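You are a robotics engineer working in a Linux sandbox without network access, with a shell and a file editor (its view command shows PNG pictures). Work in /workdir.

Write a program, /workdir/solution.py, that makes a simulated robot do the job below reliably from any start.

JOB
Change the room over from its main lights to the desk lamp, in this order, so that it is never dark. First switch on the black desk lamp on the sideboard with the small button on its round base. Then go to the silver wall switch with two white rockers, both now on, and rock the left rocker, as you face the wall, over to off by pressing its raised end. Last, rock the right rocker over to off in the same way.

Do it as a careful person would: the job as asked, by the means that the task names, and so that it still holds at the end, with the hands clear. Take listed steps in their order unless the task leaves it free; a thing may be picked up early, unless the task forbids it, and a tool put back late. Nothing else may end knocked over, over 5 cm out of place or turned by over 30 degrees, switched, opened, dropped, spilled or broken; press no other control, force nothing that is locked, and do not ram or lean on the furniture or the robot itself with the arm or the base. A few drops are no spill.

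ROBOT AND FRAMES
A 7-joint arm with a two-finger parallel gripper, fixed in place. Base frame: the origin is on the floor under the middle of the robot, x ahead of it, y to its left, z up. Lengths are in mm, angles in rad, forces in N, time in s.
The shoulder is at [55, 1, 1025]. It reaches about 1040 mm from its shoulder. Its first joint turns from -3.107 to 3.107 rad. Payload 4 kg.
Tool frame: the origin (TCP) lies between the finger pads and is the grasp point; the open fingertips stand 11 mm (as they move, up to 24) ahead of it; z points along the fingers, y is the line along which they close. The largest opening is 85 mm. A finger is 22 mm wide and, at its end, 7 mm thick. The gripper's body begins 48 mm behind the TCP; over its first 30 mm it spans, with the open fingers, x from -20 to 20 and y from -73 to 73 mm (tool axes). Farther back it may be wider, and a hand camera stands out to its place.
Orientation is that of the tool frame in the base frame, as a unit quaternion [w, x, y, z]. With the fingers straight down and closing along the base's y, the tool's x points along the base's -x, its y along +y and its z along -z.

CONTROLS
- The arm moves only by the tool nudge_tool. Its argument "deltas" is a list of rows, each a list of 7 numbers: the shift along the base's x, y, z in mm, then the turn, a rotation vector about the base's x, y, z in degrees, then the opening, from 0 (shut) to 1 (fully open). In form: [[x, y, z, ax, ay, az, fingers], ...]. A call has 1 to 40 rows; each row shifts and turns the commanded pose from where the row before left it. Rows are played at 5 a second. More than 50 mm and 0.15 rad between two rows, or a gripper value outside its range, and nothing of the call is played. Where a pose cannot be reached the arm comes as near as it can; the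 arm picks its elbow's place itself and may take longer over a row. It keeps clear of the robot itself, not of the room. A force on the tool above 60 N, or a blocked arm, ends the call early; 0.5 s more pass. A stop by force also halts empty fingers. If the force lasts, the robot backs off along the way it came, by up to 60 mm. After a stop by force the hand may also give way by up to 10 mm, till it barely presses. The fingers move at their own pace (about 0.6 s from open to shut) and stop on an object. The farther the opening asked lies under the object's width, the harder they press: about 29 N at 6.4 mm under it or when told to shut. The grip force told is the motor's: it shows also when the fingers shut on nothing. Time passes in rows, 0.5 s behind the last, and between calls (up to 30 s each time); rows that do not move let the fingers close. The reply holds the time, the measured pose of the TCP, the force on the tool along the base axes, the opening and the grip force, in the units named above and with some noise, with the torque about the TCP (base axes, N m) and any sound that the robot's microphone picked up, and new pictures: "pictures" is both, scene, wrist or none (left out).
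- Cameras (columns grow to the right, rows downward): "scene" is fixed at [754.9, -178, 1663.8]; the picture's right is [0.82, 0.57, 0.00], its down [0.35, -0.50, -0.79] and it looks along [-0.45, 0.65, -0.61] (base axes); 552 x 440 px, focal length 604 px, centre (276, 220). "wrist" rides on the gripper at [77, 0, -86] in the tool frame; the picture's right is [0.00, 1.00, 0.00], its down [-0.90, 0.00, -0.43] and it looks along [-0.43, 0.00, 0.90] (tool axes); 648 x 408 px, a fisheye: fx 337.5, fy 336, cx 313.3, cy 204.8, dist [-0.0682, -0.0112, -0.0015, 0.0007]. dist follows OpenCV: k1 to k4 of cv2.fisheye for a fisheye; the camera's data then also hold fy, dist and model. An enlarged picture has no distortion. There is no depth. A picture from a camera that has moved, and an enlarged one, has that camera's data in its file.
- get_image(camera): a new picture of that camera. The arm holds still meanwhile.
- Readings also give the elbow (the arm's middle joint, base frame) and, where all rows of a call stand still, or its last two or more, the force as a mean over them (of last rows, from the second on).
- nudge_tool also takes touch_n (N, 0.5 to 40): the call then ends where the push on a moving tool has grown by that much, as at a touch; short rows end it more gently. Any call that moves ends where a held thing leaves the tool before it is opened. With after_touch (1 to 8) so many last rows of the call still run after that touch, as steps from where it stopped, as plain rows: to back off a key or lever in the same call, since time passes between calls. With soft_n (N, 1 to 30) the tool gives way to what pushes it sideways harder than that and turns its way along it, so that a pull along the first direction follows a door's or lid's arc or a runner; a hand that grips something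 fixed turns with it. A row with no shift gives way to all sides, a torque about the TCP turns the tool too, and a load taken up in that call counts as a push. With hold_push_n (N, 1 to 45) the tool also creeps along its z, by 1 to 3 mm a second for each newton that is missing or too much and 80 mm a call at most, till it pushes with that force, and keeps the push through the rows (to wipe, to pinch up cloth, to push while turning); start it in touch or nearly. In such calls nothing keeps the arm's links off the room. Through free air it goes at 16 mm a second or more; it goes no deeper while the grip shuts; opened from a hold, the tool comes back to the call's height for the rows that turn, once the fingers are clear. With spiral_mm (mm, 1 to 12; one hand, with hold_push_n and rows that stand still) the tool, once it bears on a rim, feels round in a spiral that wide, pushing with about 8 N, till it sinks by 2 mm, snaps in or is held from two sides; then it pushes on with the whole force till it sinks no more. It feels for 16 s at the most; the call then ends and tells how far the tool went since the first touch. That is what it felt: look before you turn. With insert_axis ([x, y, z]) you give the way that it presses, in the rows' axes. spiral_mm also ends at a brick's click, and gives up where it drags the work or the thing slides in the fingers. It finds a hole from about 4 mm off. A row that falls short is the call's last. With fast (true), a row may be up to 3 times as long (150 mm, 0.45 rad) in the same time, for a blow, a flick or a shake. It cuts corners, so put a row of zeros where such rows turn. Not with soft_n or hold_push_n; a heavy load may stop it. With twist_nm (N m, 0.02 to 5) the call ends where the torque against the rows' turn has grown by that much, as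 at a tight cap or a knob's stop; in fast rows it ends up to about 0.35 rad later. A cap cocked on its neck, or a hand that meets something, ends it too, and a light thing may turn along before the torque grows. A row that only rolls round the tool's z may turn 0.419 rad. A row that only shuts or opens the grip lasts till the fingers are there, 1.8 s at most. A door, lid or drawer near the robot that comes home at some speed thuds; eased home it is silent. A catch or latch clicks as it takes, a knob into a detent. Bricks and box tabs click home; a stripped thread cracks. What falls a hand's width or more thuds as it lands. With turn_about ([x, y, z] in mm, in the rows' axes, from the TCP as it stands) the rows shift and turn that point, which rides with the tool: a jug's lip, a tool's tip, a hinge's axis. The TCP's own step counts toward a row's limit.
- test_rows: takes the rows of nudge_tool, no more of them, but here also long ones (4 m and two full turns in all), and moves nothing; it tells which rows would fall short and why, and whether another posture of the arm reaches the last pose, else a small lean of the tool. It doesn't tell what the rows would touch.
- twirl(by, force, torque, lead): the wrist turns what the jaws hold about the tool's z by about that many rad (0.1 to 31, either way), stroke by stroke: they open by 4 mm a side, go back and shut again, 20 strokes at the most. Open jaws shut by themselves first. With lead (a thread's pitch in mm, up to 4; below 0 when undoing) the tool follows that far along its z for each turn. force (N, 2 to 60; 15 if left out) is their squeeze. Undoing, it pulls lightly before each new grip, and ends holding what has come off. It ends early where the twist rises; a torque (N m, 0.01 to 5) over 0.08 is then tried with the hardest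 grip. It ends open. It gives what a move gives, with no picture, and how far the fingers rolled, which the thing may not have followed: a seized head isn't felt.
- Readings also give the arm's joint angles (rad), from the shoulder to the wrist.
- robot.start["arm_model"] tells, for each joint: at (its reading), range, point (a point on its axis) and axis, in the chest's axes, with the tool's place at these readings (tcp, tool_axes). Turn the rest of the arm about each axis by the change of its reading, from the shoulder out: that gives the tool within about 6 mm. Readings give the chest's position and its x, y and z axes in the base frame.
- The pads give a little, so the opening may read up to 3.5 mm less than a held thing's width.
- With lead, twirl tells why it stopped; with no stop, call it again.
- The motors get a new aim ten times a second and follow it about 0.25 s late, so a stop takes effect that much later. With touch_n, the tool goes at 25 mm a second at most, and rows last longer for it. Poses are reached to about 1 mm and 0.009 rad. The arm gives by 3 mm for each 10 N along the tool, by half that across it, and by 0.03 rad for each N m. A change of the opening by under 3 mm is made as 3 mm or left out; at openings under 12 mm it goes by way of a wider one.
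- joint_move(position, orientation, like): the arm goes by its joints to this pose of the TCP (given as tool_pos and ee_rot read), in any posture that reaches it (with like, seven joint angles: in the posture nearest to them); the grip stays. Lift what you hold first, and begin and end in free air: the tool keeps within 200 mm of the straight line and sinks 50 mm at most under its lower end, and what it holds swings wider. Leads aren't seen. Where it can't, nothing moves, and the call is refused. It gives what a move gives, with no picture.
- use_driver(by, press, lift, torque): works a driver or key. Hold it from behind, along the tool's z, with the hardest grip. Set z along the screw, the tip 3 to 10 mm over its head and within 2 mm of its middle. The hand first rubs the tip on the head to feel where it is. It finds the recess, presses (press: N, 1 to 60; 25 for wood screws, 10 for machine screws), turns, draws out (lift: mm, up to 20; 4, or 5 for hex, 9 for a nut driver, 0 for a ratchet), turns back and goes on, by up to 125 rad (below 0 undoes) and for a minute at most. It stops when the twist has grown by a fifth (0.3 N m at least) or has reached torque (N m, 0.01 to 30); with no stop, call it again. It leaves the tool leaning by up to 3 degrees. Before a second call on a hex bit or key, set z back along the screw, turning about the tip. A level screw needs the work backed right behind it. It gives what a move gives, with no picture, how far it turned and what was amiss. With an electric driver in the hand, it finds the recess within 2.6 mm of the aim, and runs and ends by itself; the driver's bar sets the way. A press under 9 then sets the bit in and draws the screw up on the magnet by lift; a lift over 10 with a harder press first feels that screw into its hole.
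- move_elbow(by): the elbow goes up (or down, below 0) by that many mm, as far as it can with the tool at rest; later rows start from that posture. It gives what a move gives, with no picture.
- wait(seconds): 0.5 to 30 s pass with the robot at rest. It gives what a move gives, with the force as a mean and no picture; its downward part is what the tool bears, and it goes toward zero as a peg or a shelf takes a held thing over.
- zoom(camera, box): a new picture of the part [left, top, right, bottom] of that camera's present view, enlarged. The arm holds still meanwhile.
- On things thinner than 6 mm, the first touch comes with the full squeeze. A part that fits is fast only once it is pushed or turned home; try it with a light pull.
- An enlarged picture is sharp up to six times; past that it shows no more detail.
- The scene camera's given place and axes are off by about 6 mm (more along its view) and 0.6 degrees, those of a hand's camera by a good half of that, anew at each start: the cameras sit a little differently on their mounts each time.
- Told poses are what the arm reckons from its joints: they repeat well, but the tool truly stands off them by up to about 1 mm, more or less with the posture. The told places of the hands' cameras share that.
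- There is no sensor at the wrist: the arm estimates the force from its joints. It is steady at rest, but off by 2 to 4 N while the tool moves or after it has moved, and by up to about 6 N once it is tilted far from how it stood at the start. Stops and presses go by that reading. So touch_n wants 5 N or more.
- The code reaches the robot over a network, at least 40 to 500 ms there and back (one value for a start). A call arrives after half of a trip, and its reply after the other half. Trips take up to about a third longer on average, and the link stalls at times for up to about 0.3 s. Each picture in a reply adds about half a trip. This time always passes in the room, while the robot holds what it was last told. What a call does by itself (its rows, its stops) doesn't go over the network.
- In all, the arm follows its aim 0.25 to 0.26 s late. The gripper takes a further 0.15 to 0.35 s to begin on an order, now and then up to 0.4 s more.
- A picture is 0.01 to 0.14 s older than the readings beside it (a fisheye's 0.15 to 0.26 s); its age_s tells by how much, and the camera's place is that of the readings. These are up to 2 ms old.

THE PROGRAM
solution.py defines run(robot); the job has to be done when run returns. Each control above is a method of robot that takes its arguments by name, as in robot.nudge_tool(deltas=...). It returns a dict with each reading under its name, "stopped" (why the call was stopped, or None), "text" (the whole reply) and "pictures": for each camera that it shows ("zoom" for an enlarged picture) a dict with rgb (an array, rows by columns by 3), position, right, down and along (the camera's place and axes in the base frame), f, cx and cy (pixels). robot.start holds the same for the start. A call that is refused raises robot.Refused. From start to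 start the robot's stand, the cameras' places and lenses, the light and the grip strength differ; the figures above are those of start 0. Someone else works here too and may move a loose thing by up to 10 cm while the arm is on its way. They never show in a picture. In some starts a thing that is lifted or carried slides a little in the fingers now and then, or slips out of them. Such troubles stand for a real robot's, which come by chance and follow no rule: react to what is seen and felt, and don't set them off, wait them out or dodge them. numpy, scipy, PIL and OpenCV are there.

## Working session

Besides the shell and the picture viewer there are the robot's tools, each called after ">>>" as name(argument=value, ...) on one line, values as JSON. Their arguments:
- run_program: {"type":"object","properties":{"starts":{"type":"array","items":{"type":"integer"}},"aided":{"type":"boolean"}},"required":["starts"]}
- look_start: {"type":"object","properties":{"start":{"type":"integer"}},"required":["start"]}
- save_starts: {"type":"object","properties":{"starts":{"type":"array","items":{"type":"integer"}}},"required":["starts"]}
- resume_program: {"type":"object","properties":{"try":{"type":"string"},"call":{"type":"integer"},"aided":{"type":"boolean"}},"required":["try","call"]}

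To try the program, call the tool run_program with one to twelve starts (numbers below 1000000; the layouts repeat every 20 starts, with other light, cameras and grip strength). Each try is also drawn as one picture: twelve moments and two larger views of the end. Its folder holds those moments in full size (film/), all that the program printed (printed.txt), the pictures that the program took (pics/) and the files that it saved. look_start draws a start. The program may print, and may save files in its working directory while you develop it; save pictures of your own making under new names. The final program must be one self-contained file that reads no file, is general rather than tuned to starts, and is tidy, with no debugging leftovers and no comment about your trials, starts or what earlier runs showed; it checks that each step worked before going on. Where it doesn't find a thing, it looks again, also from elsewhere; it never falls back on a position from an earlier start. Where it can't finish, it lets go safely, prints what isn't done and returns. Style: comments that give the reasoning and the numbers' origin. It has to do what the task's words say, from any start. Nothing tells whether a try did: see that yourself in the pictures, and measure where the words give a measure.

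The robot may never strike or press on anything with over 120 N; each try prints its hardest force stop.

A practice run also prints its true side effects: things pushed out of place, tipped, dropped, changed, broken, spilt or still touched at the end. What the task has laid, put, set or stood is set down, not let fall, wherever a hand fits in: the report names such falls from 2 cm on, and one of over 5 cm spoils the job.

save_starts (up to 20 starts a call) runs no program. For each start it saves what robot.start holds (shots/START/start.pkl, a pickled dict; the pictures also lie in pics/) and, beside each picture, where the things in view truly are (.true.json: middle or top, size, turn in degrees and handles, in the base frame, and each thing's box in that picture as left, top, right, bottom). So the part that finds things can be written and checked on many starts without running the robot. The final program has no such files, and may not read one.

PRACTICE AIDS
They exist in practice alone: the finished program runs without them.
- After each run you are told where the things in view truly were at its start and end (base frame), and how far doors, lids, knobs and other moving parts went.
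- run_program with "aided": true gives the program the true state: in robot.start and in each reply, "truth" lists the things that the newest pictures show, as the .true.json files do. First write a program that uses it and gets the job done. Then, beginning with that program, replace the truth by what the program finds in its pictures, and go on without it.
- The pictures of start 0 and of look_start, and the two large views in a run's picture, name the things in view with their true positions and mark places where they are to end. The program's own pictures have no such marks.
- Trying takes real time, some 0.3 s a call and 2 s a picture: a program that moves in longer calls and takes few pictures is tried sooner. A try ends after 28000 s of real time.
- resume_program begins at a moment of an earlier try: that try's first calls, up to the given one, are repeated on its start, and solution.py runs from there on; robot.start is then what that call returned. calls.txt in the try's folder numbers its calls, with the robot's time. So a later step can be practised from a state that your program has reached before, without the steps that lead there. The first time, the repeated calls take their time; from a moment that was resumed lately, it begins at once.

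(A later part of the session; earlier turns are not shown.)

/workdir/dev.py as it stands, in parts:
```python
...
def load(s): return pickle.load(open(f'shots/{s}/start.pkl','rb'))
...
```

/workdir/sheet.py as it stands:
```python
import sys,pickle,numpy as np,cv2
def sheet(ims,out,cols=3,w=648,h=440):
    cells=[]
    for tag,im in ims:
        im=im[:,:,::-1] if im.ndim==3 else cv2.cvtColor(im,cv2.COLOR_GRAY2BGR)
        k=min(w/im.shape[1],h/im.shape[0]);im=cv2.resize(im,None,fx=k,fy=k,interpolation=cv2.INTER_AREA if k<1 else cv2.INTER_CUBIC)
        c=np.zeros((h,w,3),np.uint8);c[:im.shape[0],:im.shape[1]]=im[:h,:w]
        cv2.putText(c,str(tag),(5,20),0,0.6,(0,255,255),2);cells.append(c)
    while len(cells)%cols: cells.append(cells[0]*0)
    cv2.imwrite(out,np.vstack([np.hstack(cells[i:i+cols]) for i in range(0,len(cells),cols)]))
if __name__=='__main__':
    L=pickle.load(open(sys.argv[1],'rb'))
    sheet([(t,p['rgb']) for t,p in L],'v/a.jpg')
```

>>> run_program(starts=[0,1,2,3,11,12,15,17], aided=true)

```text
start 0: the program ran to its end; ended at 66 s after 47 calls; force stops 0; side effects: none; picture: runs/005_start0/film.png
truly, at the start (base frame, mm): desk lamp switch middle [117.0, 631.0, 822.0], slid to -0.0 (shut 0.0, open 2.0); light switch rocker middle [615.0, 351.0, 1243.0], turned to 7.0 degrees (shut -7.0, open 7.0); second light switch rocker middle [634.0, 332.0, 1243.0], turned to 7.0 degrees (shut -7.0, open 7.0)
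truly, at the end (base frame, mm): desk lamp switch middle [117.0, 631.0, 822.0], slid to -0.0 (shut 0.0, open 2.0); light switch rocker middle [615.0, 351.0, 1243.0], turned to -7.0 degrees (shut -7.0, open 7.0); second light switch rocker middle [634.0, 332.0, 1243.0], turned to -7.0 degrees (shut -7.0, open 7.0)
truly, parts that move: desk lamp switch slides from 0 (shut) to 2 (open) mm: -0 at the start, -0 to -0 on the way, -0 at the end; light switch rocker turns from -7 (shut) to 7 (open) degrees: 7 at the start, -7 to 7 on the way, -7 at the end; second light switch rocker turns from -7 (shut) to 7 (open) degrees: 7 at the start, -7 to 7 on the way, -7 at the end
ce: [-0.3, 0.0, -0.7]; joint angles: [1.682, 0.658, 0.333, 1.916, -2.033, 0.26, 2.011] []
touch | t: 30.8; tool_pos: [116.4, 623.2, 859.7]; wrist_force: [0.8, 1.2, -1.4]; joint angles: [1.709, 0.67, 0.372, 1.927, -2.08, 0.291, 2.046]; a touch in row 22; it went on from row 25; heard: click ['a touch in row 22; it went on from row 25', 'heard']
B | t: 32.2; tool_pos: [114.0, 572.8, 889.7]; wrist_force: [0.7, 1.1, -1.4]; joint angles: [1.705, 0.527, 0.351, 2.068, -2.133, 0.257, 2.133] []
A | t: 34.6; tool_pos: [171.2, 471.1, 980.4]; wrist_force: [-0.4, 1.9, -2.9]; joint angles: [1.485, 0.164, 0.328, 2.199, -1.187, 0.305, 1.426] []
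back | t: 37.6; tool_pos: [186.4, 348.3, 1200.7]; wrist_force: [0.3, 0.6, -1.8]; joint angles: [1.134, -0.443, -0.037, 2.026, -0.082, 0.689, 0.089] []
sw1 | t: 39.9; tool_pos: [359.3, 181.2, 1304.9]; wrist_force: [0.7, -0.1, -2.4]; joint angles: [0.571, -0.695, 0.01, 2.231, 0.087, 0.213, -0.075] []
n | t: 42.3; tool_pos: [485.8, 288.5, 1255.6]; wrist_force: [0.9, 0.2, -3.2]; joint angles: [1.463, -0.307, 0.866, 2.175, 0.538, -0.223, -0.267] []
n | t: 44.3; tool_pos: [571.7, 203.7, 1256.4]; wrist_force: [0.8, -0.1, -2.9]; joint angles: [1.869, -0.656, 1.281, 2.011, 0.815, -0.009, -0.185] []
n | t: 45.9; tool_pos: [528.5, 244.1, 1256.7]; wrist_force: [2.1, -0.2, -3.4]; joint angles: [1.719, -0.463, 1.161, 2.108, 0.709, -0.141, -0.253] []
near | t: 47.7; tool_pos: [580.3, 321.7, 1256.5]; wrist_force: [1.0, 1.1, -3.2]; joint angles: [2.25, -0.318, 1.667, 1.948, 0.686, -0.227, -0.321] []
touch | t: 54.1; tool_pos: [585.4, 326.7, 1256.7]; wrist_force: [0.9, 1.1, -3.1]; joint angles: [2.302, -0.319, 1.714, 1.93, 0.668, -0.223, -0.304]; a touch in row 24; it went on from row 31; heard: click ['a touch in row 24; it went on from row 31', 'heard']
n | t: 55.4; tool_pos: [528.1, 245.0, 1256.7]; wrist_force: [2.1, 1.3, -3.4]; joint angles: [1.716, -0.457, 1.154, 2.103, 0.742, -0.127, -0.297] []
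near | t: 57.2; tool_pos: [604.3, 298.8, 1255.9]; wrist_force: [0.6, -0.5, -3.3]; joint angles: [2.248, -0.417, 1.662, 1.906, 0.731, -0.175, -0.276] []
touch | t: 63.8; tool_pos: [609.6, 301.8, 1256.3]; wrist_force: [1.7, 2.5, -3.4]; joint angles: [2.281, -0.415, 1.693, 1.89, 0.717, -0.175, -0.265]; a touch in row 25; it went on from row 31; heard: click ['a touch in row 25; it went on from row 31', 'heard']
n | t: 65.2; tool_pos: [527.5, 246.7, 1256.0]; wrist_force: [2.2, 0.5, -3.8]; joint angles: [1.728, -0.463, 1.168, 2.11, 0.724, -0.147, -0.278] []

start 1: the program ran to its end; ended at 66 s after 47 calls; force stops 0; side effects: none; picture: runs/005_start1/film.png
truly, at the start (base frame, mm): desk lamp switch middle [188.0, 701.0, 822.0], slid to -0.0 (shut 0.0, open 2.0); light switch rocker middle [686.0, 422.0, 1243.0], turned to 7.0 degrees (shut -7.0, open 7.0); second light switch rocker middle [705.0, 403.0, 1243.0], turned to 7.0 degrees (shut -7.0, open 7.0)
truly, at the end (base frame, mm): desk lamp switch middle [188.0, 701.0, 822.0], slid to -0.0 (shut 0.0, open 2.0); light switch rocker middle [686.0, 422.0, 1243.0], turned to -7.0 degrees (shut -7.0, open 7.0); second light switch rocker middle [705.0, 403.0, 1243.0], turned to -7.0 degrees (shut -7.0, open 7.0)
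truly, parts that move: desk lamp switch slides from 0 (shut) to 2 (open) mm: -0 at the start, -0 to -0 on the way, -0 at the end; light switch rocker turns from -7 (shut) to 7 (open) degrees: 7 at the start, -7 to 7 on the way, -7 at the end; second light switch rocker turns from -7 (shut) to 7 (open) degrees: 7 at the start, -7 to 7 on the way, -7 at the end
.4, 862.6]; wrist_force: [0.3, 0.6, 1.1]; joint angles: [1.522, 0.782, 0.312, 1.618, -1.422, 0.321, 1.449] []
touch | t: 28.3; tool_pos: [188.1, 694.2, 859.0]; wrist_force: [-1.0, 1.7, 0.4]; joint angles: [1.506, 0.785, 0.284, 1.621, -1.442, 0.302, 1.478]; a touch in row 22; it went on from row 25; heard: click ['a touch in row 22; it went on from row 25', 'heard']
B | t: 29.4; tool_pos: [184.9, 644.3, 890.8]; wrist_force: [0.0, 1.6, 1.9]; joint angles: [1.471, 0.644, 0.244, 1.782, -1.484, 0.283, 1.587] []
A | t: 31.7; tool_pos: [242.8, 542.1, 979.5]; wrist_force: [-0.9, 2.6, 1.1]; joint angles: [1.41, 0.365, 0.414, 1.932, -1.152, 0.48, 1.424] []
back | t: 35.0; tool_pos: [185.6, 347.9, 1200.6]; wrist_force: [-1.6, 1.5, 0.9]; joint angles: [1.244, -0.447, 0.012, 2.033, 0.019, 0.681, -0.021] []
sw1 | t: 37.4; tool_pos: [353.8, 190.1, 1305.8]; wrist_force: [-0.7, 3.8, 1.6]; joint angles: [0.639, -0.695, 0.019, 2.229, 0.22, 0.218, -0.211] []
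n | t: 40.6; tool_pos: [556.7, 359.8, 1255.8]; wrist_force: [-0.9, 2.6, 3.0]; joint angles: [1.464, 0.094, 1.086, 1.958, 1.014, -0.483, -0.974] []
n | t: 42.7; tool_pos: [642.1, 274.6, 1254.8]; wrist_force: [-1.4, 2.5, 1.9]; joint angles: [1.011, 0.312, 1.117, 1.812, 1.23, -0.965, -1.239] []
n | t: 44.3; tool_pos: [599.6, 315.5, 1257.1]; wrist_force: [-0.5, 2.0, 2.4]; joint angles: [1.227, 0.187, 1.096, 1.902, 1.176, -0.726, -1.143] []
near | t: 46.9; tool_pos: [652.8, 392.2, 1257.2]; wrist_force: [0.1, 2.5, 2.2]; joint angles: [1.168, 0.424, 1.058, 1.672, 1.119, -0.74, -1.312] []
touch | t: 53.5; tool_pos: [656.8, 396.6, 1256.6]; wrist_force: [-0.1, 2.7, 2.1]; joint angles: [1.152, 0.433, 1.035, 1.656, 1.115, -0.731, -1.316]; a touch in row 24; it went on from row 31; heard: click ['a touch in row 24; it went on from row 31', 'heard']
n | t: 54.7; tool_pos: [599.0, 317.1, 1256.7]; wrist_force: [0.1, 2.4, 2.6]; joint angles: [1.237, 0.194, 1.112, 1.901, 1.178, -0.735, -1.15] []
near | t: 56.7; tool_pos: [675.5, 368.9, 1256.0]; wrist_force: [-0.6, 2.7, 2.9]; joint angles: [1.066, 0.456, 1.045, 1.634, 1.143, -0.82, -1.353] []
touch | t: 64.1; tool_pos: [680.8, 374.0, 1255.3]; wrist_force: [-1.1, 1.3, 2.4]; joint angles: [1.051, 0.466, 1.023, 1.614, 1.14, -0.808, -1.356]; a touch in row 25; it went on from row 31; heard: click ['a touch in row 25; it went on from row 31', 'heard']
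n | t: 65.5; tool_pos: [599.5, 315.5, 1256.5]; wrist_force: [-1.0, 2.6, 2.7]; joint angles: [1.222, 0.188, 1.094, 1.901, 1.182, -0.73, -1.148] []

start 2: the program ran to its end; ended at 57 s after 47 calls; force stops 0; side effects: none; picture: runs/005_start2/film.png
truly, at the start (base frame, mm): desk lamp switch middle [188.0, 631.0, 822.0], slid to -0.0 (shut 0.0, open 2.0); light switch rocker middle [686.0, 351.0, 1243.0], turned to 7.0 degrees (shut -7.0, open 7.0)
truly, at the end (base frame, mm): desk lamp switch middle [188.0, 631.0, 822.0], slid to -0.0 (shut 0.0, open 2.0); light switch rocker middle [686.0, 351.0, 1243.0], turned to -7.0 degrees (shut -7.0, open 7.0); second light switch rocker middle [705.0, 332.0, 1243.0], turned to -7.0 degrees (shut -7.0, open 7.0)
truly, parts that move: desk lamp switch slides from 0 (shut) to 2 (open) mm: -0 at the start, -0 to -0 on the way, -0 at the end; light switch rocker turns from -7 (shut) to 7 (open) degrees: 7 at the start, -7 to 7 on the way, -7 at the end; second light switch rocker turns from -7 (shut) to 7 (open) degrees: 7 at the start, -7 to 7 on the way, -7 at the end
ist_force: [0.3, 0.2, 0.1]; joint angles: [1.372, 0.663, 0.113, 1.866, -1.904, 0.222, 2.061] []
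touch | t: 24.9; tool_pos: [187.8, 624.0, 859.1]; wrist_force: [1.1, 1.0, 0.3]; joint angles: [1.384, 0.672, 0.134, 1.866, -1.916, 0.243, 2.066]; a touch in row 22; it went on from row 25; heard: click ['a touch in row 22; it went on from row 25', 'heard']
B | t: 25.9; tool_pos: [185.2, 572.7, 891.1]; wrist_force: [0.1, 0.0, 0.8]; joint angles: [1.377, 0.532, 0.155, 2.009, -1.887, 0.258, 2.08] []
A | t: 27.7; tool_pos: [242.6, 470.7, 980.8]; wrist_force: [0.8, -0.6, 0.3]; joint angles: [1.178, 0.229, 0.225, 2.107, -1.159, 0.443, 1.55] []
back | t: 30.2; tool_pos: [186.6, 348.6, 1198.8]; wrist_force: [1.3, 0.7, -0.6]; joint angles: [0.876, -0.454, -0.166, 2.033, -0.297, 0.703, 0.295] []
sw1 | t: 32.6; tool_pos: [368.5, 165.2, 1305.8]; wrist_force: [2.5, 0.2, 1.1]; joint angles: [0.461, -0.695, 0.007, 2.229, -0.194, 0.215, 0.201] []
n | t: 35.3; tool_pos: [556.7, 288.7, 1256.1]; wrist_force: [1.5, -0.3, -0.6]; joint angles: [1.981, -0.379, 1.386, 2.026, 0.557, -0.178, -0.148] []
n | t: 36.9; tool_pos: [642.9, 203.5, 1256.2]; wrist_force: [2.8, -0.5, -1.2]; joint angles: [2.094, -0.744, 1.452, 1.829, 0.737, 0.058, 0.007] []
n | t: 38.4; tool_pos: [599.4, 245.4, 1255.9]; wrist_force: [1.4, -0.7, 1.1]; joint angles: [2.051, -0.56, 1.449, 1.939, 0.651, -0.068, -0.073] []
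near | t: 39.8; tool_pos: [651.8, 320.7, 1257.0]; wrist_force: [1.8, -0.8, 0.2]; joint angles: [2.477, -0.508, 1.817, 1.752, 0.588, -0.099, -0.073] []
touch | t: 46.2; tool_pos: [656.6, 325.8, 1257.1]; wrist_force: [2.6, -1.1, 0.1]; joint angles: [2.513, -0.508, 1.85, 1.735, 0.578, -0.101, -0.066]; a touch in row 25; it went on from row 31; heard: click ['a touch in row 25; it went on from row 31', 'heard']
n | t: 47.6; tool_pos: [599.8, 245.9, 1255.7]; wrist_force: [2.5, -0.2, -0.2]; joint angles: [2.053, -0.555, 1.459, 1.946, 0.628, -0.089, -0.056] []
near | t: 49.0; tool_pos: [675.4, 297.0, 1256.0]; wrist_force: [3.3, -0.2, 0.3]; joint angles: [2.44, -0.607, 1.763, 1.705, 0.63, -0.049, -0.021] []
touch | t: 55.7; tool_pos: [680.4, 302.5, 1256.6]; wrist_force: [2.3, -0.9, -0.1]; joint angles: [2.471, -0.606, 1.791, 1.688, 0.623, -0.049, -0.017]; a touch in row 26; it went on from row 31; heard: click ['a touch in row 26; it went on from row 31', 'heard']
n | t: 56.9; tool_pos: [599.0, 245.7, 1256.6]; wrist_force: [1.8, -0.4, -0.1]; joint angles: [2.051, -0.564, 1.45, 1.944, 0.613, -0.08, -0.031] []

start 3: the program ran to its end; ended at 71 s after 47 calls; force stops 0; side effects: none; picture: runs/005_start3/film.png
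truly, at the start (base frame, mm): desk lamp switch middle [152.0, 666.0, 822.0], slid to -0.0 (shut 0.0, open 2.0); light switch rocker middle [651.0, 387.0, 1243.0], turned to 7.0 degrees (shut -7.0, open 7.0); second light switch rocker middle [670.0, 368.0, 1243.0], turned to 7.0 degrees (shut -7.0, open 7.0)
truly, at the end (base frame, mm): desk lamp switch middle [152.0, 666.0, 822.0], slid to -0.0 (shut 0.0, open 2.0); light switch rocker middle [651.0, 387.0, 1243.0], turned to -7.0 degrees (shut -7.0, open 7.0); second light switch rocker middle [670.0, 368.0, 1243.0], turned to -7.0 degrees (shut -7.0, open 7.0)
truly, parts that move: desk lamp switch slides from 0 (shut) to 2 (open) mm: -0 at the start, -0 to -0 on the way, -0 at the end; light switch rocker turns from -7 (shut) to 7 (open) degrees: 7 at the start, -7 to 7 on the way, -7 at the end; second light switch rocker turns from -7 (shut) to 7 (open) degrees: 7 at the start, -7 to 7 on the way, -7 at the end
0.1, -2.6, 1.0]; joint angles: [1.436, 0.705, 0.077, 1.768, -1.742, 0.141, 1.836] []
touch | t: 30.4; tool_pos: [151.2, 659.5, 859.6]; wrist_force: [1.9, -3.1, -1.5]; joint angles: [1.478, 0.71, 0.138, 1.777, -1.827, 0.18, 1.899]; a touch in row 21; it went on from row 25; heard: click ['a touch in row 21; it went on from row 25', 'heard']
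B | t: 31.6; tool_pos: [151.3, 609.4, 891.2]; wrist_force: [1.7, -3.7, -1.8]; joint angles: [1.466, 0.574, 0.143, 1.918, -1.787, 0.188, 1.887] []
A | t: 34.5; tool_pos: [206.7, 506.8, 980.7]; wrist_force: [1.7, -3.2, -1.1]; joint angles: [1.349, 0.26, 0.255, 2.065, -1.122, 0.365, 1.395] []
back | t: 37.9; tool_pos: [186.4, 348.0, 1199.2]; wrist_force: [1.6, -3.2, -1.6]; joint angles: [1.136, -0.447, -0.044, 2.039, -0.065, 0.675, 0.063] []
sw1 | t: 40.3; tool_pos: [356.1, 186.0, 1304.7]; wrist_force: [-0.6, -2.0, -1.7]; joint angles: [0.599, -0.693, 0.016, 2.225, 0.103, 0.222, -0.089] []
n | t: 43.7; tool_pos: [522.0, 325.0, 1256.0]; wrist_force: [-0.5, -4.0, -1.6]; joint angles: [1.592, -0.131, 1.075, 2.077, 0.784, -0.33, -0.593] []
n | t: 46.4; tool_pos: [607.7, 239.0, 1256.8]; wrist_force: [0.5, -2.6, -2.9]; joint angles: [2.04, -0.386, 1.66, 1.923, 1.375, -0.314, -0.899] []
n | t: 48.7; tool_pos: [564.3, 281.1, 1256.5]; wrist_force: [1.0, -4.3, -1.7]; joint angles: [1.885, -0.188, 1.517, 2.011, 1.178, -0.396, -0.876] []
near | t: 51.2; tool_pos: [617.1, 357.1, 1255.9]; wrist_force: [1.3, -3.7, -1.7]; joint angles: [2.642, -0.323, 2.058, 1.819, 0.777, -0.237, -0.436] []
touch | t: 58.0; tool_pos: [621.4, 361.8, 1255.8]; wrist_force: [0.4, -3.7, -1.1]; joint angles: [2.681, -0.332, 2.086, 1.801, 0.745, -0.23, -0.403]; a touch in row 24; it went on from row 31; heard: click ['a touch in row 24; it went on from row 31', 'heard']
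n | t: 59.5; tool_pos: [564.9, 282.0, 1257.0]; wrist_force: [2.3, -2.1, -1.1]; joint angles: [1.946, -0.29, 1.48, 2.012, 1.026, -0.291, -0.653] []
near | t: 62.0; tool_pos: [639.8, 333.7, 1255.9]; wrist_force: [0.4, -4.7, -2.2]; joint angles: [2.55, -0.405, 1.962, 1.777, 0.888, -0.185, -0.476] []
touch | t: 68.9; tool_pos: [644.6, 338.8, 1256.1]; wrist_force: [1.9, -3.7, -0.9]; joint angles: [2.587, -0.41, 1.99, 1.759, 0.862, -0.178, -0.45]; a touch in row 26; it went on from row 31; heard: click ['a touch in row 26; it went on from row 31', 'heard']
n | t: 70.3; tool_pos: [565.1, 280.8, 1256.8]; wrist_force: [1.1, -4.3, -1.8]; joint angles: [1.963, -0.337, 1.449, 2.009, 0.939, -0.229, -0.543] []

start 11: the program ran to its end; ended at 61 s after 47 calls; force stops 0; side effects: none; picture: runs/005_start11/film.png
truly, at the start (base frame, mm): desk lamp switch middle [152.0, 666.0, 822.0], slid to -0.0 (shut 0.0, open 2.0); light switch rocker middle [651.0, 387.0, 1243.0], turned to 7.0 degrees (shut -7.0, open 7.0); second light switch rocker middle [670.0, 368.0, 1243.0], turned to 7.0 degrees (shut -7.0, open 7.0)
truly, at the end (base frame, mm): desk lamp switch middle [152.0, 666.0, 822.0], slid to -0.0 (shut 0.0, open 2.0); light switch rocker middle [651.0, 387.0, 1243.0], turned to -7.0 degrees (shut -7.0, open 7.0); second light switch rocker middle [670.0, 368.0, 1243.0], turned to -7.0 degrees (shut -7.0, open 7.0)
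truly, parts that move: desk lamp switch slides from 0 (shut) to 2 (open) mm: -0 at the start, -0 to -0 on the way, -0 at the end; light switch rocker turns from -7 (shut) to 7 (open) degrees: 7 at the start, -7 to 7 on the way, -7 at the end; second light switch rocker turns from -7 (shut) to 7 (open) degrees: 7 at the start, -7 to 7 on the way, -7 at the end
force: [-1.0, -1.9, 2.7]; joint angles: [1.175, 0.737, -0.323, 1.756, -1.342, -0.093, 1.573] []
touch | t: 26.5; tool_pos: [152.9, 659.3, 858.4]; wrist_force: [0.1, -1.8, 1.4]; joint angles: [1.147, 0.752, -0.367, 1.759, -1.279, -0.12, 1.525]; a touch in row 23; it went on from row 25; heard: click ['a touch in row 23; it went on from row 25', 'heard']
B | t: 27.9; tool_pos: [150.6, 609.4, 890.8]; wrist_force: [0.8, -1.6, 1.0]; joint angles: [1.063, 0.627, -0.442, 1.906, -1.216, -0.133, 1.461] []
A | t: 30.1; tool_pos: [206.7, 507.1, 980.3]; wrist_force: [1.0, -0.9, 3.8]; joint angles: [1.161, 0.26, 0.024, 2.059, -1.016, 0.307, 1.302] []
back | t: 32.8; tool_pos: [186.8, 348.3, 1200.7]; wrist_force: [0.3, -0.8, 3.4]; joint angles: [1.031, -0.445, -0.086, 2.028, -0.171, 0.691, 0.173] []
sw1 | t: 35.0; tool_pos: [356.5, 186.2, 1305.0]; wrist_force: [0.4, 1.3, 1.2]; joint angles: [0.56, -0.693, 0.009, 2.232, -0.038, 0.208, 0.045] []
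n | t: 37.8; tool_pos: [522.5, 324.5, 1255.4]; wrist_force: [-0.6, -0.4, 0.2]; joint angles: [1.785, -0.199, 1.211, 2.075, 0.649, -0.274, -0.412] []
n | t: 39.7; tool_pos: [607.4, 238.5, 1255.9]; wrist_force: [-1.7, 1.0, 2.1]; joint angles: [2.059, -0.583, 1.47, 1.92, 0.937, -0.063, -0.34] []
n | t: 41.3; tool_pos: [564.3, 282.6, 1256.9]; wrist_force: [0.9, 0.4, 1.9]; joint angles: [1.979, -0.36, 1.435, 2.012, 0.805, -0.206, -0.394] []
near | t: 43.0; tool_pos: [617.0, 356.9, 1256.2]; wrist_force: [-1.0, -1.9, 2.1]; joint angles: [2.613, -0.342, 1.998, 1.819, 0.66, -0.209, -0.302] []
touch | t: 49.6; tool_pos: [621.2, 361.5, 1255.7]; wrist_force: [0.9, 1.2, 2.4]; joint angles: [2.653, -0.349, 2.032, 1.803, 0.634, -0.206, -0.278]; a touch in row 25; it went on from row 31; heard: click ['a touch in row 25; it went on from row 31', 'heard']
n | t: 50.9; tool_pos: [564.9, 281.1, 1256.9]; wrist_force: [0.4, 1.2, 3.6]; joint angles: [1.981, -0.367, 1.438, 2.009, 0.846, -0.206, -0.436] []
near | t: 53.3; tool_pos: [640.3, 332.9, 1256.0]; wrist_force: [-0.5, 2.2, 2.9]; joint angles: [2.546, -0.412, 1.951, 1.789, 0.766, -0.197, -0.339] []
touch | t: 59.6; tool_pos: [644.9, 337.9, 1255.9]; wrist_force: [0.3, -0.1, 2.4]; joint angles: [2.581, -0.421, 1.977, 1.772, 0.747, -0.192, -0.318]; a touch in row 24; it went on from row 31; heard: click ['a touch in row 24; it went on from row 31', 'heard']
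n | t: 60.8; tool_pos: [564.6, 281.5, 1255.7]; wrist_force: [0.6, 1.4, 4.2]; joint angles: [1.979, -0.361, 1.435, 2.014, 0.81, -0.208, -0.398] []

start 12: the program ran to its end; ended at 75 s after 47 calls; force stops 0; side effects: none; picture: runs/005_start12/film.png
truly, at the start (base frame, mm): light switch rocker middle [686.0, 422.0, 1243.0], turned to 7.0 degrees (shut -7.0, open 7.0); second light switch rocker middle [705.0, 403.0, 1243.0], turned to 7.0 degrees (shut -7.0, open 7.0)
truly, at the end (base frame, mm): desk lamp switch middle [188.0, 701.0, 822.0], slid to -0.0 (shut 0.0, open 2.0); light switch rocker middle [686.0, 422.0, 1243.0], turned to -7.0 degrees (shut -7.0, open 7.0); second light switch rocker middle [705.0, 403.0, 1243.0], turned to -7.0 degrees (shut -7.0, open 7.0)
truly, parts that move: light switch rocker turns from -7 (shut) to 7 (open) degrees: 7 at the start, -7 to 7 on the way, -7 at the end; second light switch rocker turns from -7 (shut) to 7 (open) degrees: 7 at the start, -7 to 7 on the way, -7 at the end; desk lamp switch slides from 0 (shut) to 2 (open) mm: -0 at the start, -0 to -0 on the way, -0 at the end
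 wrist_force: [0.4, -3.0, -0.4]; joint angles: [1.538, 0.785, 0.337, 1.62, -1.452, 0.333, 1.473] []
touch | t: 31.4; tool_pos: [187.7, 694.2, 859.1]; wrist_force: [2.3, -1.4, -2.5]; joint angles: [1.52, 0.787, 0.309, 1.627, -1.477, 0.316, 1.508]; a touch in row 22; it went on from row 25; heard: click ['a touch in row 22; it went on from row 25', 'heard']
B | t: 32.9; tool_pos: [185.2, 644.6, 890.5]; wrist_force: [0.7, 0.0, -1.5]; joint angles: [1.494, 0.649, 0.283, 1.78, -1.497, 0.305, 1.592] []
A | t: 36.1; tool_pos: [242.6, 542.4, 980.2]; wrist_force: [1.3, -2.2, -0.5]; joint angles: [1.44, 0.367, 0.449, 1.93, -1.155, 0.49, 1.415] []
back | t: 39.7; tool_pos: [187.3, 348.4, 1200.4]; wrist_force: [0.9, -0.1, -2.6]; joint angles: [1.253, -0.443, 0.023, 2.033, 0.021, 0.681, -0.016] []
sw1 | t: 42.3; tool_pos: [353.2, 190.2, 1305.2]; wrist_force: [1.1, 1.9, -1.3]; joint angles: [0.646, -0.695, 0.024, 2.229, 0.225, 0.22, -0.211] []
n | t: 46.2; tool_pos: [557.3, 360.0, 1255.8]; wrist_force: [0.1, -1.0, -1.8]; joint angles: [1.433, 0.096, 1.052, 1.963, 0.984, -0.494, -0.944] []
n | t: 49.0; tool_pos: [641.9, 272.8, 1256.7]; wrist_force: [0.5, -1.1, -2.3]; joint angles: [1.0, 0.302, 1.098, 1.812, 1.237, -0.951, -1.241] []
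n | t: 51.2; tool_pos: [599.7, 317.0, 1255.8]; wrist_force: [2.7, -1.0, -1.5]; joint angles: [1.21, 0.187, 1.07, 1.902, 1.171, -0.717, -1.131] []
near | t: 53.7; tool_pos: [652.2, 392.4, 1256.4]; wrist_force: [1.5, 0.4, -2.5]; joint angles: [1.147, 0.412, 1.019, 1.67, 1.129, -0.723, -1.309] []
touch | t: 60.5; tool_pos: [655.8, 397.0, 1256.5]; wrist_force: [1.2, 0.3, -2.8]; joint angles: [1.131, 0.419, 0.997, 1.655, 1.126, -0.714, -1.311]; a touch in row 25; it went on from row 31; heard: click ['a touch in row 25; it went on from row 31', 'heard']
n | t: 62.0; tool_pos: [599.6, 316.8, 1256.0]; wrist_force: [1.6, -0.3, -1.5]; joint angles: [1.201, 0.183, 1.061, 1.895, 1.192, -0.714, -1.152] []
near | t: 65.2; tool_pos: [675.3, 368.5, 1257.6]; wrist_force: [1.6, -0.8, -0.8]; joint angles: [1.044, 0.44, 1.004, 1.635, 1.145, -0.803, -1.337] []
touch | t: 72.8; tool_pos: [681.0, 373.9, 1256.8]; wrist_force: [-0.7, -0.1, 0.5]; joint angles: [1.026, 0.454, 0.979, 1.613, 1.143, -0.792, -1.344]; a touch in row 26; it went on from row 31; heard: click ['a touch in row 26; it went on from row 31', 'heard']
n | t: 74.4; tool_pos: [599.6, 315.6, 1255.4]; wrist_force: [1.3, -0.2, -0.4]; joint angles: [1.187, 0.182, 1.045, 1.904, 1.168, -0.716, -1.121] []

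start 15: the program ran to its end; ended at 66 s after 47 calls; force stops 0; side effects: none; picture: runs/005_start15/film.png
truly, at the start (base frame, mm): desk lamp switch middle [188.0, 701.0, 822.0], slid to -0.0 (shut 0.0, open 2.0); light switch rocker middle [686.0, 422.0, 1243.0], turned to 7.0 degrees (shut -7.0, open 7.0); second light switch rocker middle [705.0, 403.0, 1243.0], turned to 7.0 degrees (shut -7.0, open 7.0)
truly, at the end (base frame, mm): desk lamp switch middle [188.0, 701.0, 822.0], slid to -0.0 (shut 0.0, open 2.0); light switch rocker middle [686.0, 422.0, 1243.0], turned to -7.0 degrees (shut -7.0, open 7.0); second light switch rocker middle [705.0, 403.0, 1243.0], turned to -7.0 degrees (shut -7.0, open 7.0)
truly, parts that move: desk lamp switch slides from 0 (shut) to 2 (open) mm: -0 at the start, -0 to -0 on the way, -0 at the end; light switch rocker turns from -7 (shut) to 7 (open) degrees: 7 at the start, -7 to 7 on the way, -7 at the end; second light switch rocker turns from -7 (shut) to 7 (open) degrees: 7 at the start, -7 to 7 on the way, -7 at the end
; wrist_force: [-0.7, -0.4, 2.1]; joint angles: [1.358, 0.77, 0.045, 1.611, -1.169, 0.176, 1.306] []
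touch | t: 27.2; tool_pos: [187.6, 693.9, 859.0]; wrist_force: [-1.7, -0.2, 0.5]; joint angles: [1.361, 0.775, 0.052, 1.611, -1.164, 0.18, 1.299]; a touch in row 21; it went on from row 25; heard: click ['a touch in row 21; it went on from row 25', 'heard']
B | t: 28.3; tool_pos: [184.6, 644.7, 890.7]; wrist_force: [-2.3, 1.9, 1.4]; joint angles: [1.274, 0.642, -0.063, 1.773, -1.183, 0.108, 1.367] []
A | t: 30.5; tool_pos: [242.6, 542.9, 980.6]; wrist_force: [-1.9, 0.6, 0.7]; joint angles: [1.171, 0.353, 0.099, 1.918, -0.981, 0.384, 1.286] []
back | t: 33.2; tool_pos: [186.9, 347.7, 1199.9]; wrist_force: [-1.4, 0.3, 1.9]; joint angles: [1.072, -0.449, -0.061, 2.037, -0.148, 0.681, 0.161] []
sw1 | t: 35.5; tool_pos: [353.2, 190.9, 1305.4]; wrist_force: [-0.6, -0.2, 0.0]; joint angles: [0.572, -0.695, 0.002, 2.227, -0.016, 0.215, 0.012] []
n | t: 38.9; tool_pos: [557.4, 359.3, 1256.0]; wrist_force: [-2.0, 0.6, 3.2]; joint angles: [1.604, 0.133, 1.283, 1.96, 1.061, -0.553, -1.037] []
n | t: 41.5; tool_pos: [641.7, 274.7, 1257.2]; wrist_force: [-0.9, 0.1, -0.1]; joint angles: [1.073, 0.347, 1.222, 1.815, 1.21, -1.014, -1.269] []
n | t: 43.3; tool_pos: [600.0, 316.6, 1255.6]; wrist_force: [-2.1, -0.1, 2.2]; joint angles: [1.33, 0.243, 1.265, 1.901, 1.182, -0.803, -1.194] []
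near | t: 45.7; tool_pos: [651.8, 390.8, 1256.9]; wrist_force: [-2.0, 0.4, 2.3]; joint angles: [1.222, 0.463, 1.166, 1.679, 1.108, -0.799, -1.36] []
touch | t: 52.5; tool_pos: [657.0, 396.6, 1256.5]; wrist_force: [0.2, 1.5, 1.2]; joint angles: [1.203, 0.473, 1.14, 1.656, 1.107, -0.789, -1.367]; a touch in row 26; it went on from row 31; heard: click ['a touch in row 26; it went on from row 31', 'heard']
n | t: 54.5; tool_pos: [600.3, 317.2, 1255.9]; wrist_force: [-1.1, 0.3, 3.2]; joint angles: [1.318, 0.237, 1.244, 1.899, 1.182, -0.794, -1.189] []
near | t: 57.0; tool_pos: [674.1, 367.6, 1257.4]; wrist_force: [-1.0, -0.7, 1.3]; joint angles: [1.119, 0.485, 1.143, 1.641, 1.127, -0.867, -1.374] []
touch | t: 64.6; tool_pos: [681.2, 373.4, 1255.9]; wrist_force: [-1.2, 1.8, 3.1]; joint angles: [1.096, 0.499, 1.117, 1.616, 1.124, -0.857, -1.381]; a touch in row 27; it went on from row 31; heard: click ['a touch in row 27; it went on from row 31', 'heard']
n | t: 65.8; tool_pos: [598.5, 317.6, 1256.7]; wrist_force: [0.2, 0.3, 0.8]; joint angles: [1.318, 0.216, 1.22, 1.902, 1.185, -0.763, -1.18] []

start 17: the program ran to its end; ended at 68 s after 47 calls; force stops 0; side effects: none; picture: runs/005_start17/film.png
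truly, at the start (base frame, mm): desk lamp switch middle [152.0, 666.0, 822.0], slid to -0.0 (shut 0.0, open 2.0); light switch rocker middle [651.0, 387.0, 1243.0], turned to 7.0 degrees (shut -7.0, open 7.0); second light switch rocker middle [670.0, 368.0, 1243.0], turned to 7.0 degrees (shut -7.0, open 7.0)
truly, at the end (base frame, mm): desk lamp switch middle [152.0, 666.0, 822.0], slid to -0.0 (shut 0.0, open 2.0); light switch rocker middle [651.0, 387.0, 1243.0], turned to -7.0 degrees (shut -7.0, open 7.0); second light switch rocker middle [670.0, 368.0, 1243.0], turned to -7.0 degrees (shut -7.0, open 7.0)
truly, parts that move: desk lamp switch slides from 0 (shut) to 2 (open) mm: -0 at the start, -0 to -0 on the way, -0 at the end; light switch rocker turns from -7 (shut) to 7 (open) degrees: 7 at the start, -7 to 7 on the way, -7 at the end; second light switch rocker turns from -7 (shut) to 7 (open) degrees: 7 at the start, -7 to 7 on the way, -7 at the end
 joint angles: [1.192, 0.733, -0.3, 1.756, -1.323, -0.077, 1.539] []
touch | t: 28.9; tool_pos: [151.1, 659.7, 858.7]; wrist_force: [-1.7, -2.6, -1.2]; joint angles: [1.166, 0.747, -0.34, 1.758, -1.269, -0.105, 1.503]; a touch in row 22; it went on from row 25; heard: click ['a touch in row 22; it went on from row 25', 'heard']
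B | t: 30.1; tool_pos: [150.7, 609.3, 891.6]; wrist_force: [-0.9, -3.2, -2.2]; joint angles: [1.072, 0.621, -0.424, 1.908, -1.203, -0.122, 1.442] []
A | t: 32.9; tool_pos: [206.9, 506.9, 980.2]; wrist_force: [-1.4, -0.8, -0.7]; joint angles: [1.196, 0.258, 0.07, 2.063, -1.054, 0.316, 1.339] []
back | t: 36.0; tool_pos: [187.3, 348.0, 1200.3]; wrist_force: [-0.9, -1.3, -1.9]; joint angles: [1.038, -0.443, -0.086, 2.025, -0.159, 0.698, 0.169] []
sw1 | t: 38.3; tool_pos: [355.9, 186.5, 1305.4]; wrist_force: [-1.7, 0.0, -1.2]; joint angles: [0.571, -0.695, 0.016, 2.225, -0.035, 0.218, 0.04] []
n | t: 41.7; tool_pos: [522.5, 324.9, 1256.2]; wrist_force: [-0.7, 0.2, -2.6]; joint angles: [1.728, -0.173, 1.173, 2.079, 0.675, -0.298, -0.457] []
n | t: 44.1; tool_pos: [608.4, 238.2, 1255.9]; wrist_force: [-0.6, 0.2, -1.6]; joint angles: [2.059, -0.574, 1.478, 1.916, 1.049, -0.072, -0.45] []
n | t: 46.1; tool_pos: [563.9, 281.5, 1255.8]; wrist_force: [-0.5, -1.7, -1.7]; joint angles: [1.96, -0.326, 1.456, 2.021, 0.911, -0.255, -0.522] []
near | t: 48.3; tool_pos: [616.1, 357.9, 1256.4]; wrist_force: [-1.6, -1.0, -2.0]; joint angles: [2.611, -0.342, 2.002, 1.812, 0.747, -0.208, -0.393] []
touch | t: 54.8; tool_pos: [621.2, 362.2, 1257.1]; wrist_force: [0.7, -1.6, -1.2]; joint angles: [2.648, -0.351, 2.03, 1.794, 0.721, -0.201, -0.367]; a touch in row 24; it went on from row 31; heard: click ['a touch in row 24; it went on from row 31', 'heard']
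n | t: 56.2; tool_pos: [564.5, 281.1, 1255.7]; wrist_force: [-1.7, -2.4, -0.5]; joint angles: [1.957, -0.321, 1.456, 2.012, 0.958, -0.246, -0.574] []
near | t: 58.6; tool_pos: [639.8, 333.0, 1256.5]; wrist_force: [-1.6, -1.1, -2.1]; joint angles: [2.552, -0.405, 1.967, 1.784, 0.867, -0.202, -0.449] []
touch | t: 65.3; tool_pos: [644.4, 338.0, 1257.0]; wrist_force: [-0.2, 0.1, -3.7]; joint angles: [2.583, -0.414, 1.99, 1.766, 0.845, -0.195, -0.426]; a touch in row 25; it went on from row 31; heard: click ['a touch in row 25; it went on from row 31', 'heard']
n | t: 66.7; tool_pos: [565.5, 281.7, 1255.5]; wrist_force: [-0.7, -0.6, -4.3]; joint angles: [1.969, -0.33, 1.457, 2.012, 0.918, -0.237, -0.529] []
```

```bash
cd /workdir; grep -h az0 runs/005_*/printed.txt | tr '\n' ' '; python3 -c "
import pickle,sheet
ims=[]
for s in [0,1,2,3,11,12,15,17]:
    L=dict(pickle.load(open(f'runs/005_start{s}/log.pkl','rb'))[0])
    ims+=[(f'{s} {t}',L[t]['rgb']) for t in ['sw0','l0','l1','B','B1']]
sheet.sheet(ims,'v/a.jpg',cols=5,w=380,h=240)
ims=[]
for s in [0,1,2,3,11,12,15,17]:
    L=dict(pickle.load(open(f'runs/005_start{s}/log.pkl','rb'))[0])
    ims+=[(f'{s} {t}',L[t]['rgb']) for t in ['tip','l1z','Az','Bz','sw1z','n-1z','after-1z','after1z']]
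sheet.sheet(ims,'v/b.jpg',cols=8,w=240,h=240)
"
```

```text
az0 66.83558060096976 az0 61.8898517141275 az0 40.83288150303947 az0 61.98954613339981 az0 44.66092981095589 az0 41.394510284272 az0 34.212348793317965 az0 54.93330579381512 
```

View /workdir/v/a.jpg

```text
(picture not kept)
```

View /workdir/v/b.jpg

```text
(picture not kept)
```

```bash
cd /workdir; cat > vis.py <<'E'
import cv2
import numpy as np
from scipy import ndimage, optimize

UP = np.array([0.0, 0.0, 1.0])
TIP_SEEN = np.array([11.0, 0.0, 24.0])

def unit(v):
    return v / np.linalg.norm(v)

def level(azimuth):
    return np.array([np.cos(azimuth), np.sin(azimuth), 0.0])

class View:
    def __init__(self, picture, shift=0.0):
        self.rgb = picture["rgb"].astype(np.float32)
        self.grey = self.rgb.mean(axis=2)
        self.eye = np.array(picture["position"]) + shift
        self.axes = np.array([picture[k] for k in ("right", "down", "along")])
        self.focal = np.array([picture["f"], picture.get("fy", picture["f"])])
        self.centre = np.array([picture["cx"], picture["cy"]])
        self.dist = picture.get("dist")

    def pixels(self, points):
        local = (points - self.eye) @ self.axes.T
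        if self.dist is None:
            return self.centre + self.focal * local[..., :2] / np.maximum(local[..., 2:], 1e-6)
        off_axis = np.linalg.norm(local[..., :2], axis=-1, keepdims=True) + 1e-9
        angle = np.minimum(np.arctan2(off_axis, local[..., 2:]), 1.3)
        bent = angle * np.polyval([*self.dist[::-1], 1.0], angle ** 2)
        return self.centre + self.focal * local[..., :2] * bent / off_axis

    def sample(self, image, points):
        uv = self.pixels(points).astype(np.float32)
        return cv2.remap(image, uv[..., 0], uv[..., 1], cv2.INTER_LINEAR, borderMode=cv2.BORDER_CONSTANT)

def grid(origin, across, down, half, step):
    ticks = np.arange(-half, half + step / 2, step)
    return origin + ticks[None, :, None] * across + ticks[:, None, None] * down

def tip_shift(view, tcp, axes):
    tip = tcp + axes @ TIP_SEEN
    right, down = view.axes[:2]
    points = grid(tip, right, down, 14, 0.1)
    image = view.sample(view.grey, points)
    dark = image < 0.45 * np.median(image[:20])
    rows = np.flatnonzero(dark.sum(axis=1) >= 5)
    top=rows[0]
    gap = np.flatnonzero(dark[top+5])
    return tip - points[top, int(round(gap.mean()))], (np.ptp(gap), image[top+10,gap].mean()/np.median(image[:20]),image[top+10,gap[0]-20]/np.median(image[:20]))
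E
cat > data.py <<'E'
import pickle,numpy as np
from vis import *
np.set_printoptions(precision=1,suppress=True,linewidth=200)
SS=[0,1,2,3,11,12,15,17]
def get(s):
    L,B,M=pickle.load(open(f'runs/005_start{s}/log.pkl','rb'));L=dict(L)
    p=L['tip'];sh,info=tip_shift(View(p),*p['tool']);sh=p['tool'][1].T@sh
    return {t:View(p,p['tool'][1]@sh if 'sc' not in t else 0) for t,p in L.items()},B,M,sh,info
E
python3 -c "
from data import *
import sheet
w=np.array([.7071,.7071,0]);u=np.array([.7071,-.7071,0])
ims=[]
for s in SS:
    V,B,M,sh,info=get(s);print(s,sh,np.round(info,2))
    if s in(12,):
        for t in ['n-1z','n1z','after-1z']:
            im=V[t].sample(V[t].rgb,grid(M+w*2,u,-UP,50,1/6)).astype(np.uint8)
            for k in range(0,601,60): im[k,::6]=(255,0,0);im[::6,k]=(255,0,0)
            ims.append((t,im))
        for t,hf in [('l1z',150),('Az',100),('Bz',25)]:
            im=(V[t].sample(V[t].rgb,grid(B+([25,43,-5] if hf>50 else 0),np.array([1,0,0]),np.array([0,-1,0]),hf,hf/300))*2).clip(0,255).astype(np.uint8)
            for k in range(0,601,60): im[k,::6]=(255,0,0);im[::6,k]=(255,0,0)
            ims.append((t,im))
sheet.sheet(ims,'v/a.jpg',cols=3,w=601,h=601)
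"
```

```text
Traceback (most recent call last):
  File "<string>", line 7, in <module>
    V,B,M,sh,info=get(s);print(s,sh,np.round(info,2))
                  ~~~^^^
  File "/workdir/data.py", line 7, in get
    p=L['tip'];sh,info=tip_shift(View(p),*p['tool']);sh=p['tool'][1].T@sh
                       ~~~~~~~~~^^^^^^^^^^^^^^^^^^^^
  File "/workdir/vis.py", line 48, in tip_shift
    top=rows[0]
        ~~~~^^^
IndexError: index 0 is out of bounds for axis 0 with size 0
```

View /workdir/v/a.jpg

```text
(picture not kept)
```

```bash
cd /workdir; sed -i 's/borderMode=cv2.BORDER_CONSTANT/borderMode=cv2.BORDER_REPLICATE/' vis.py; rm v/a.jpg
python3 -c "
from data import *
import sheet
w=np.array([.7071,.7071,0]);u=np.array([.7071,-.7071,0])
ims=[]
for s in SS:
    V,B,M,sh,info=get(s);print(s,sh,['%.2f'%i for i in info])
    if s in(12,):
        for t in ['n-1z','n1z','after-1z']:
            im=V[t].sample(V[t].rgb,grid(M+w*2,u,-UP,50,1/5)).astype(np.uint8)
            for k in range(0,501,50): im[k,::5]=(255,0,0);im[::5,k]=(255,0,0)
            ims.append((t,im))
        for t,hf in [('l1z',100),('Az',100),('Bz',25)]:
            im=(V[t].sample(V[t].rgb,grid(B+([25,43,-5] if hf>50 else 0),np.array([1,0,0]),np.array([0,-1,0]),hf,hf/250))*2).clip(0,255).astype(np.uint8)
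            for k in range(0,501,50): im[k,::5]=(255,0,0);im[::5,k]=(255,0,0)
            ims.append((t,im))
sheet.sheet(ims,'v/a.jpg',cols=3,w=501,h=501)
"
```

```text
0 [-0.1 -1.2 -0. ] ['15.00', '0.28', '0.60']
1 [ 3.5 -3.9  1.7] ['16.00', '0.25', '0.60']
2 [0.9 1.6 0.4] ['15.00', '0.24', '0.59']
3 [5.4 1.4 2.6] ['17.00', '0.26', '0.59']
11 [2.2 4.4 1. ] ['15.00', '0.24', '0.55']
12 [ 6.2 -4.3  3. ] ['18.00', '0.29', '0.62']
15 [-1.6 -5.2 -0.8] ['16.00', '0.26', '0.61']
17 [5.7 5.1 2.7] ['19.00', '0.27', '0.56']
```

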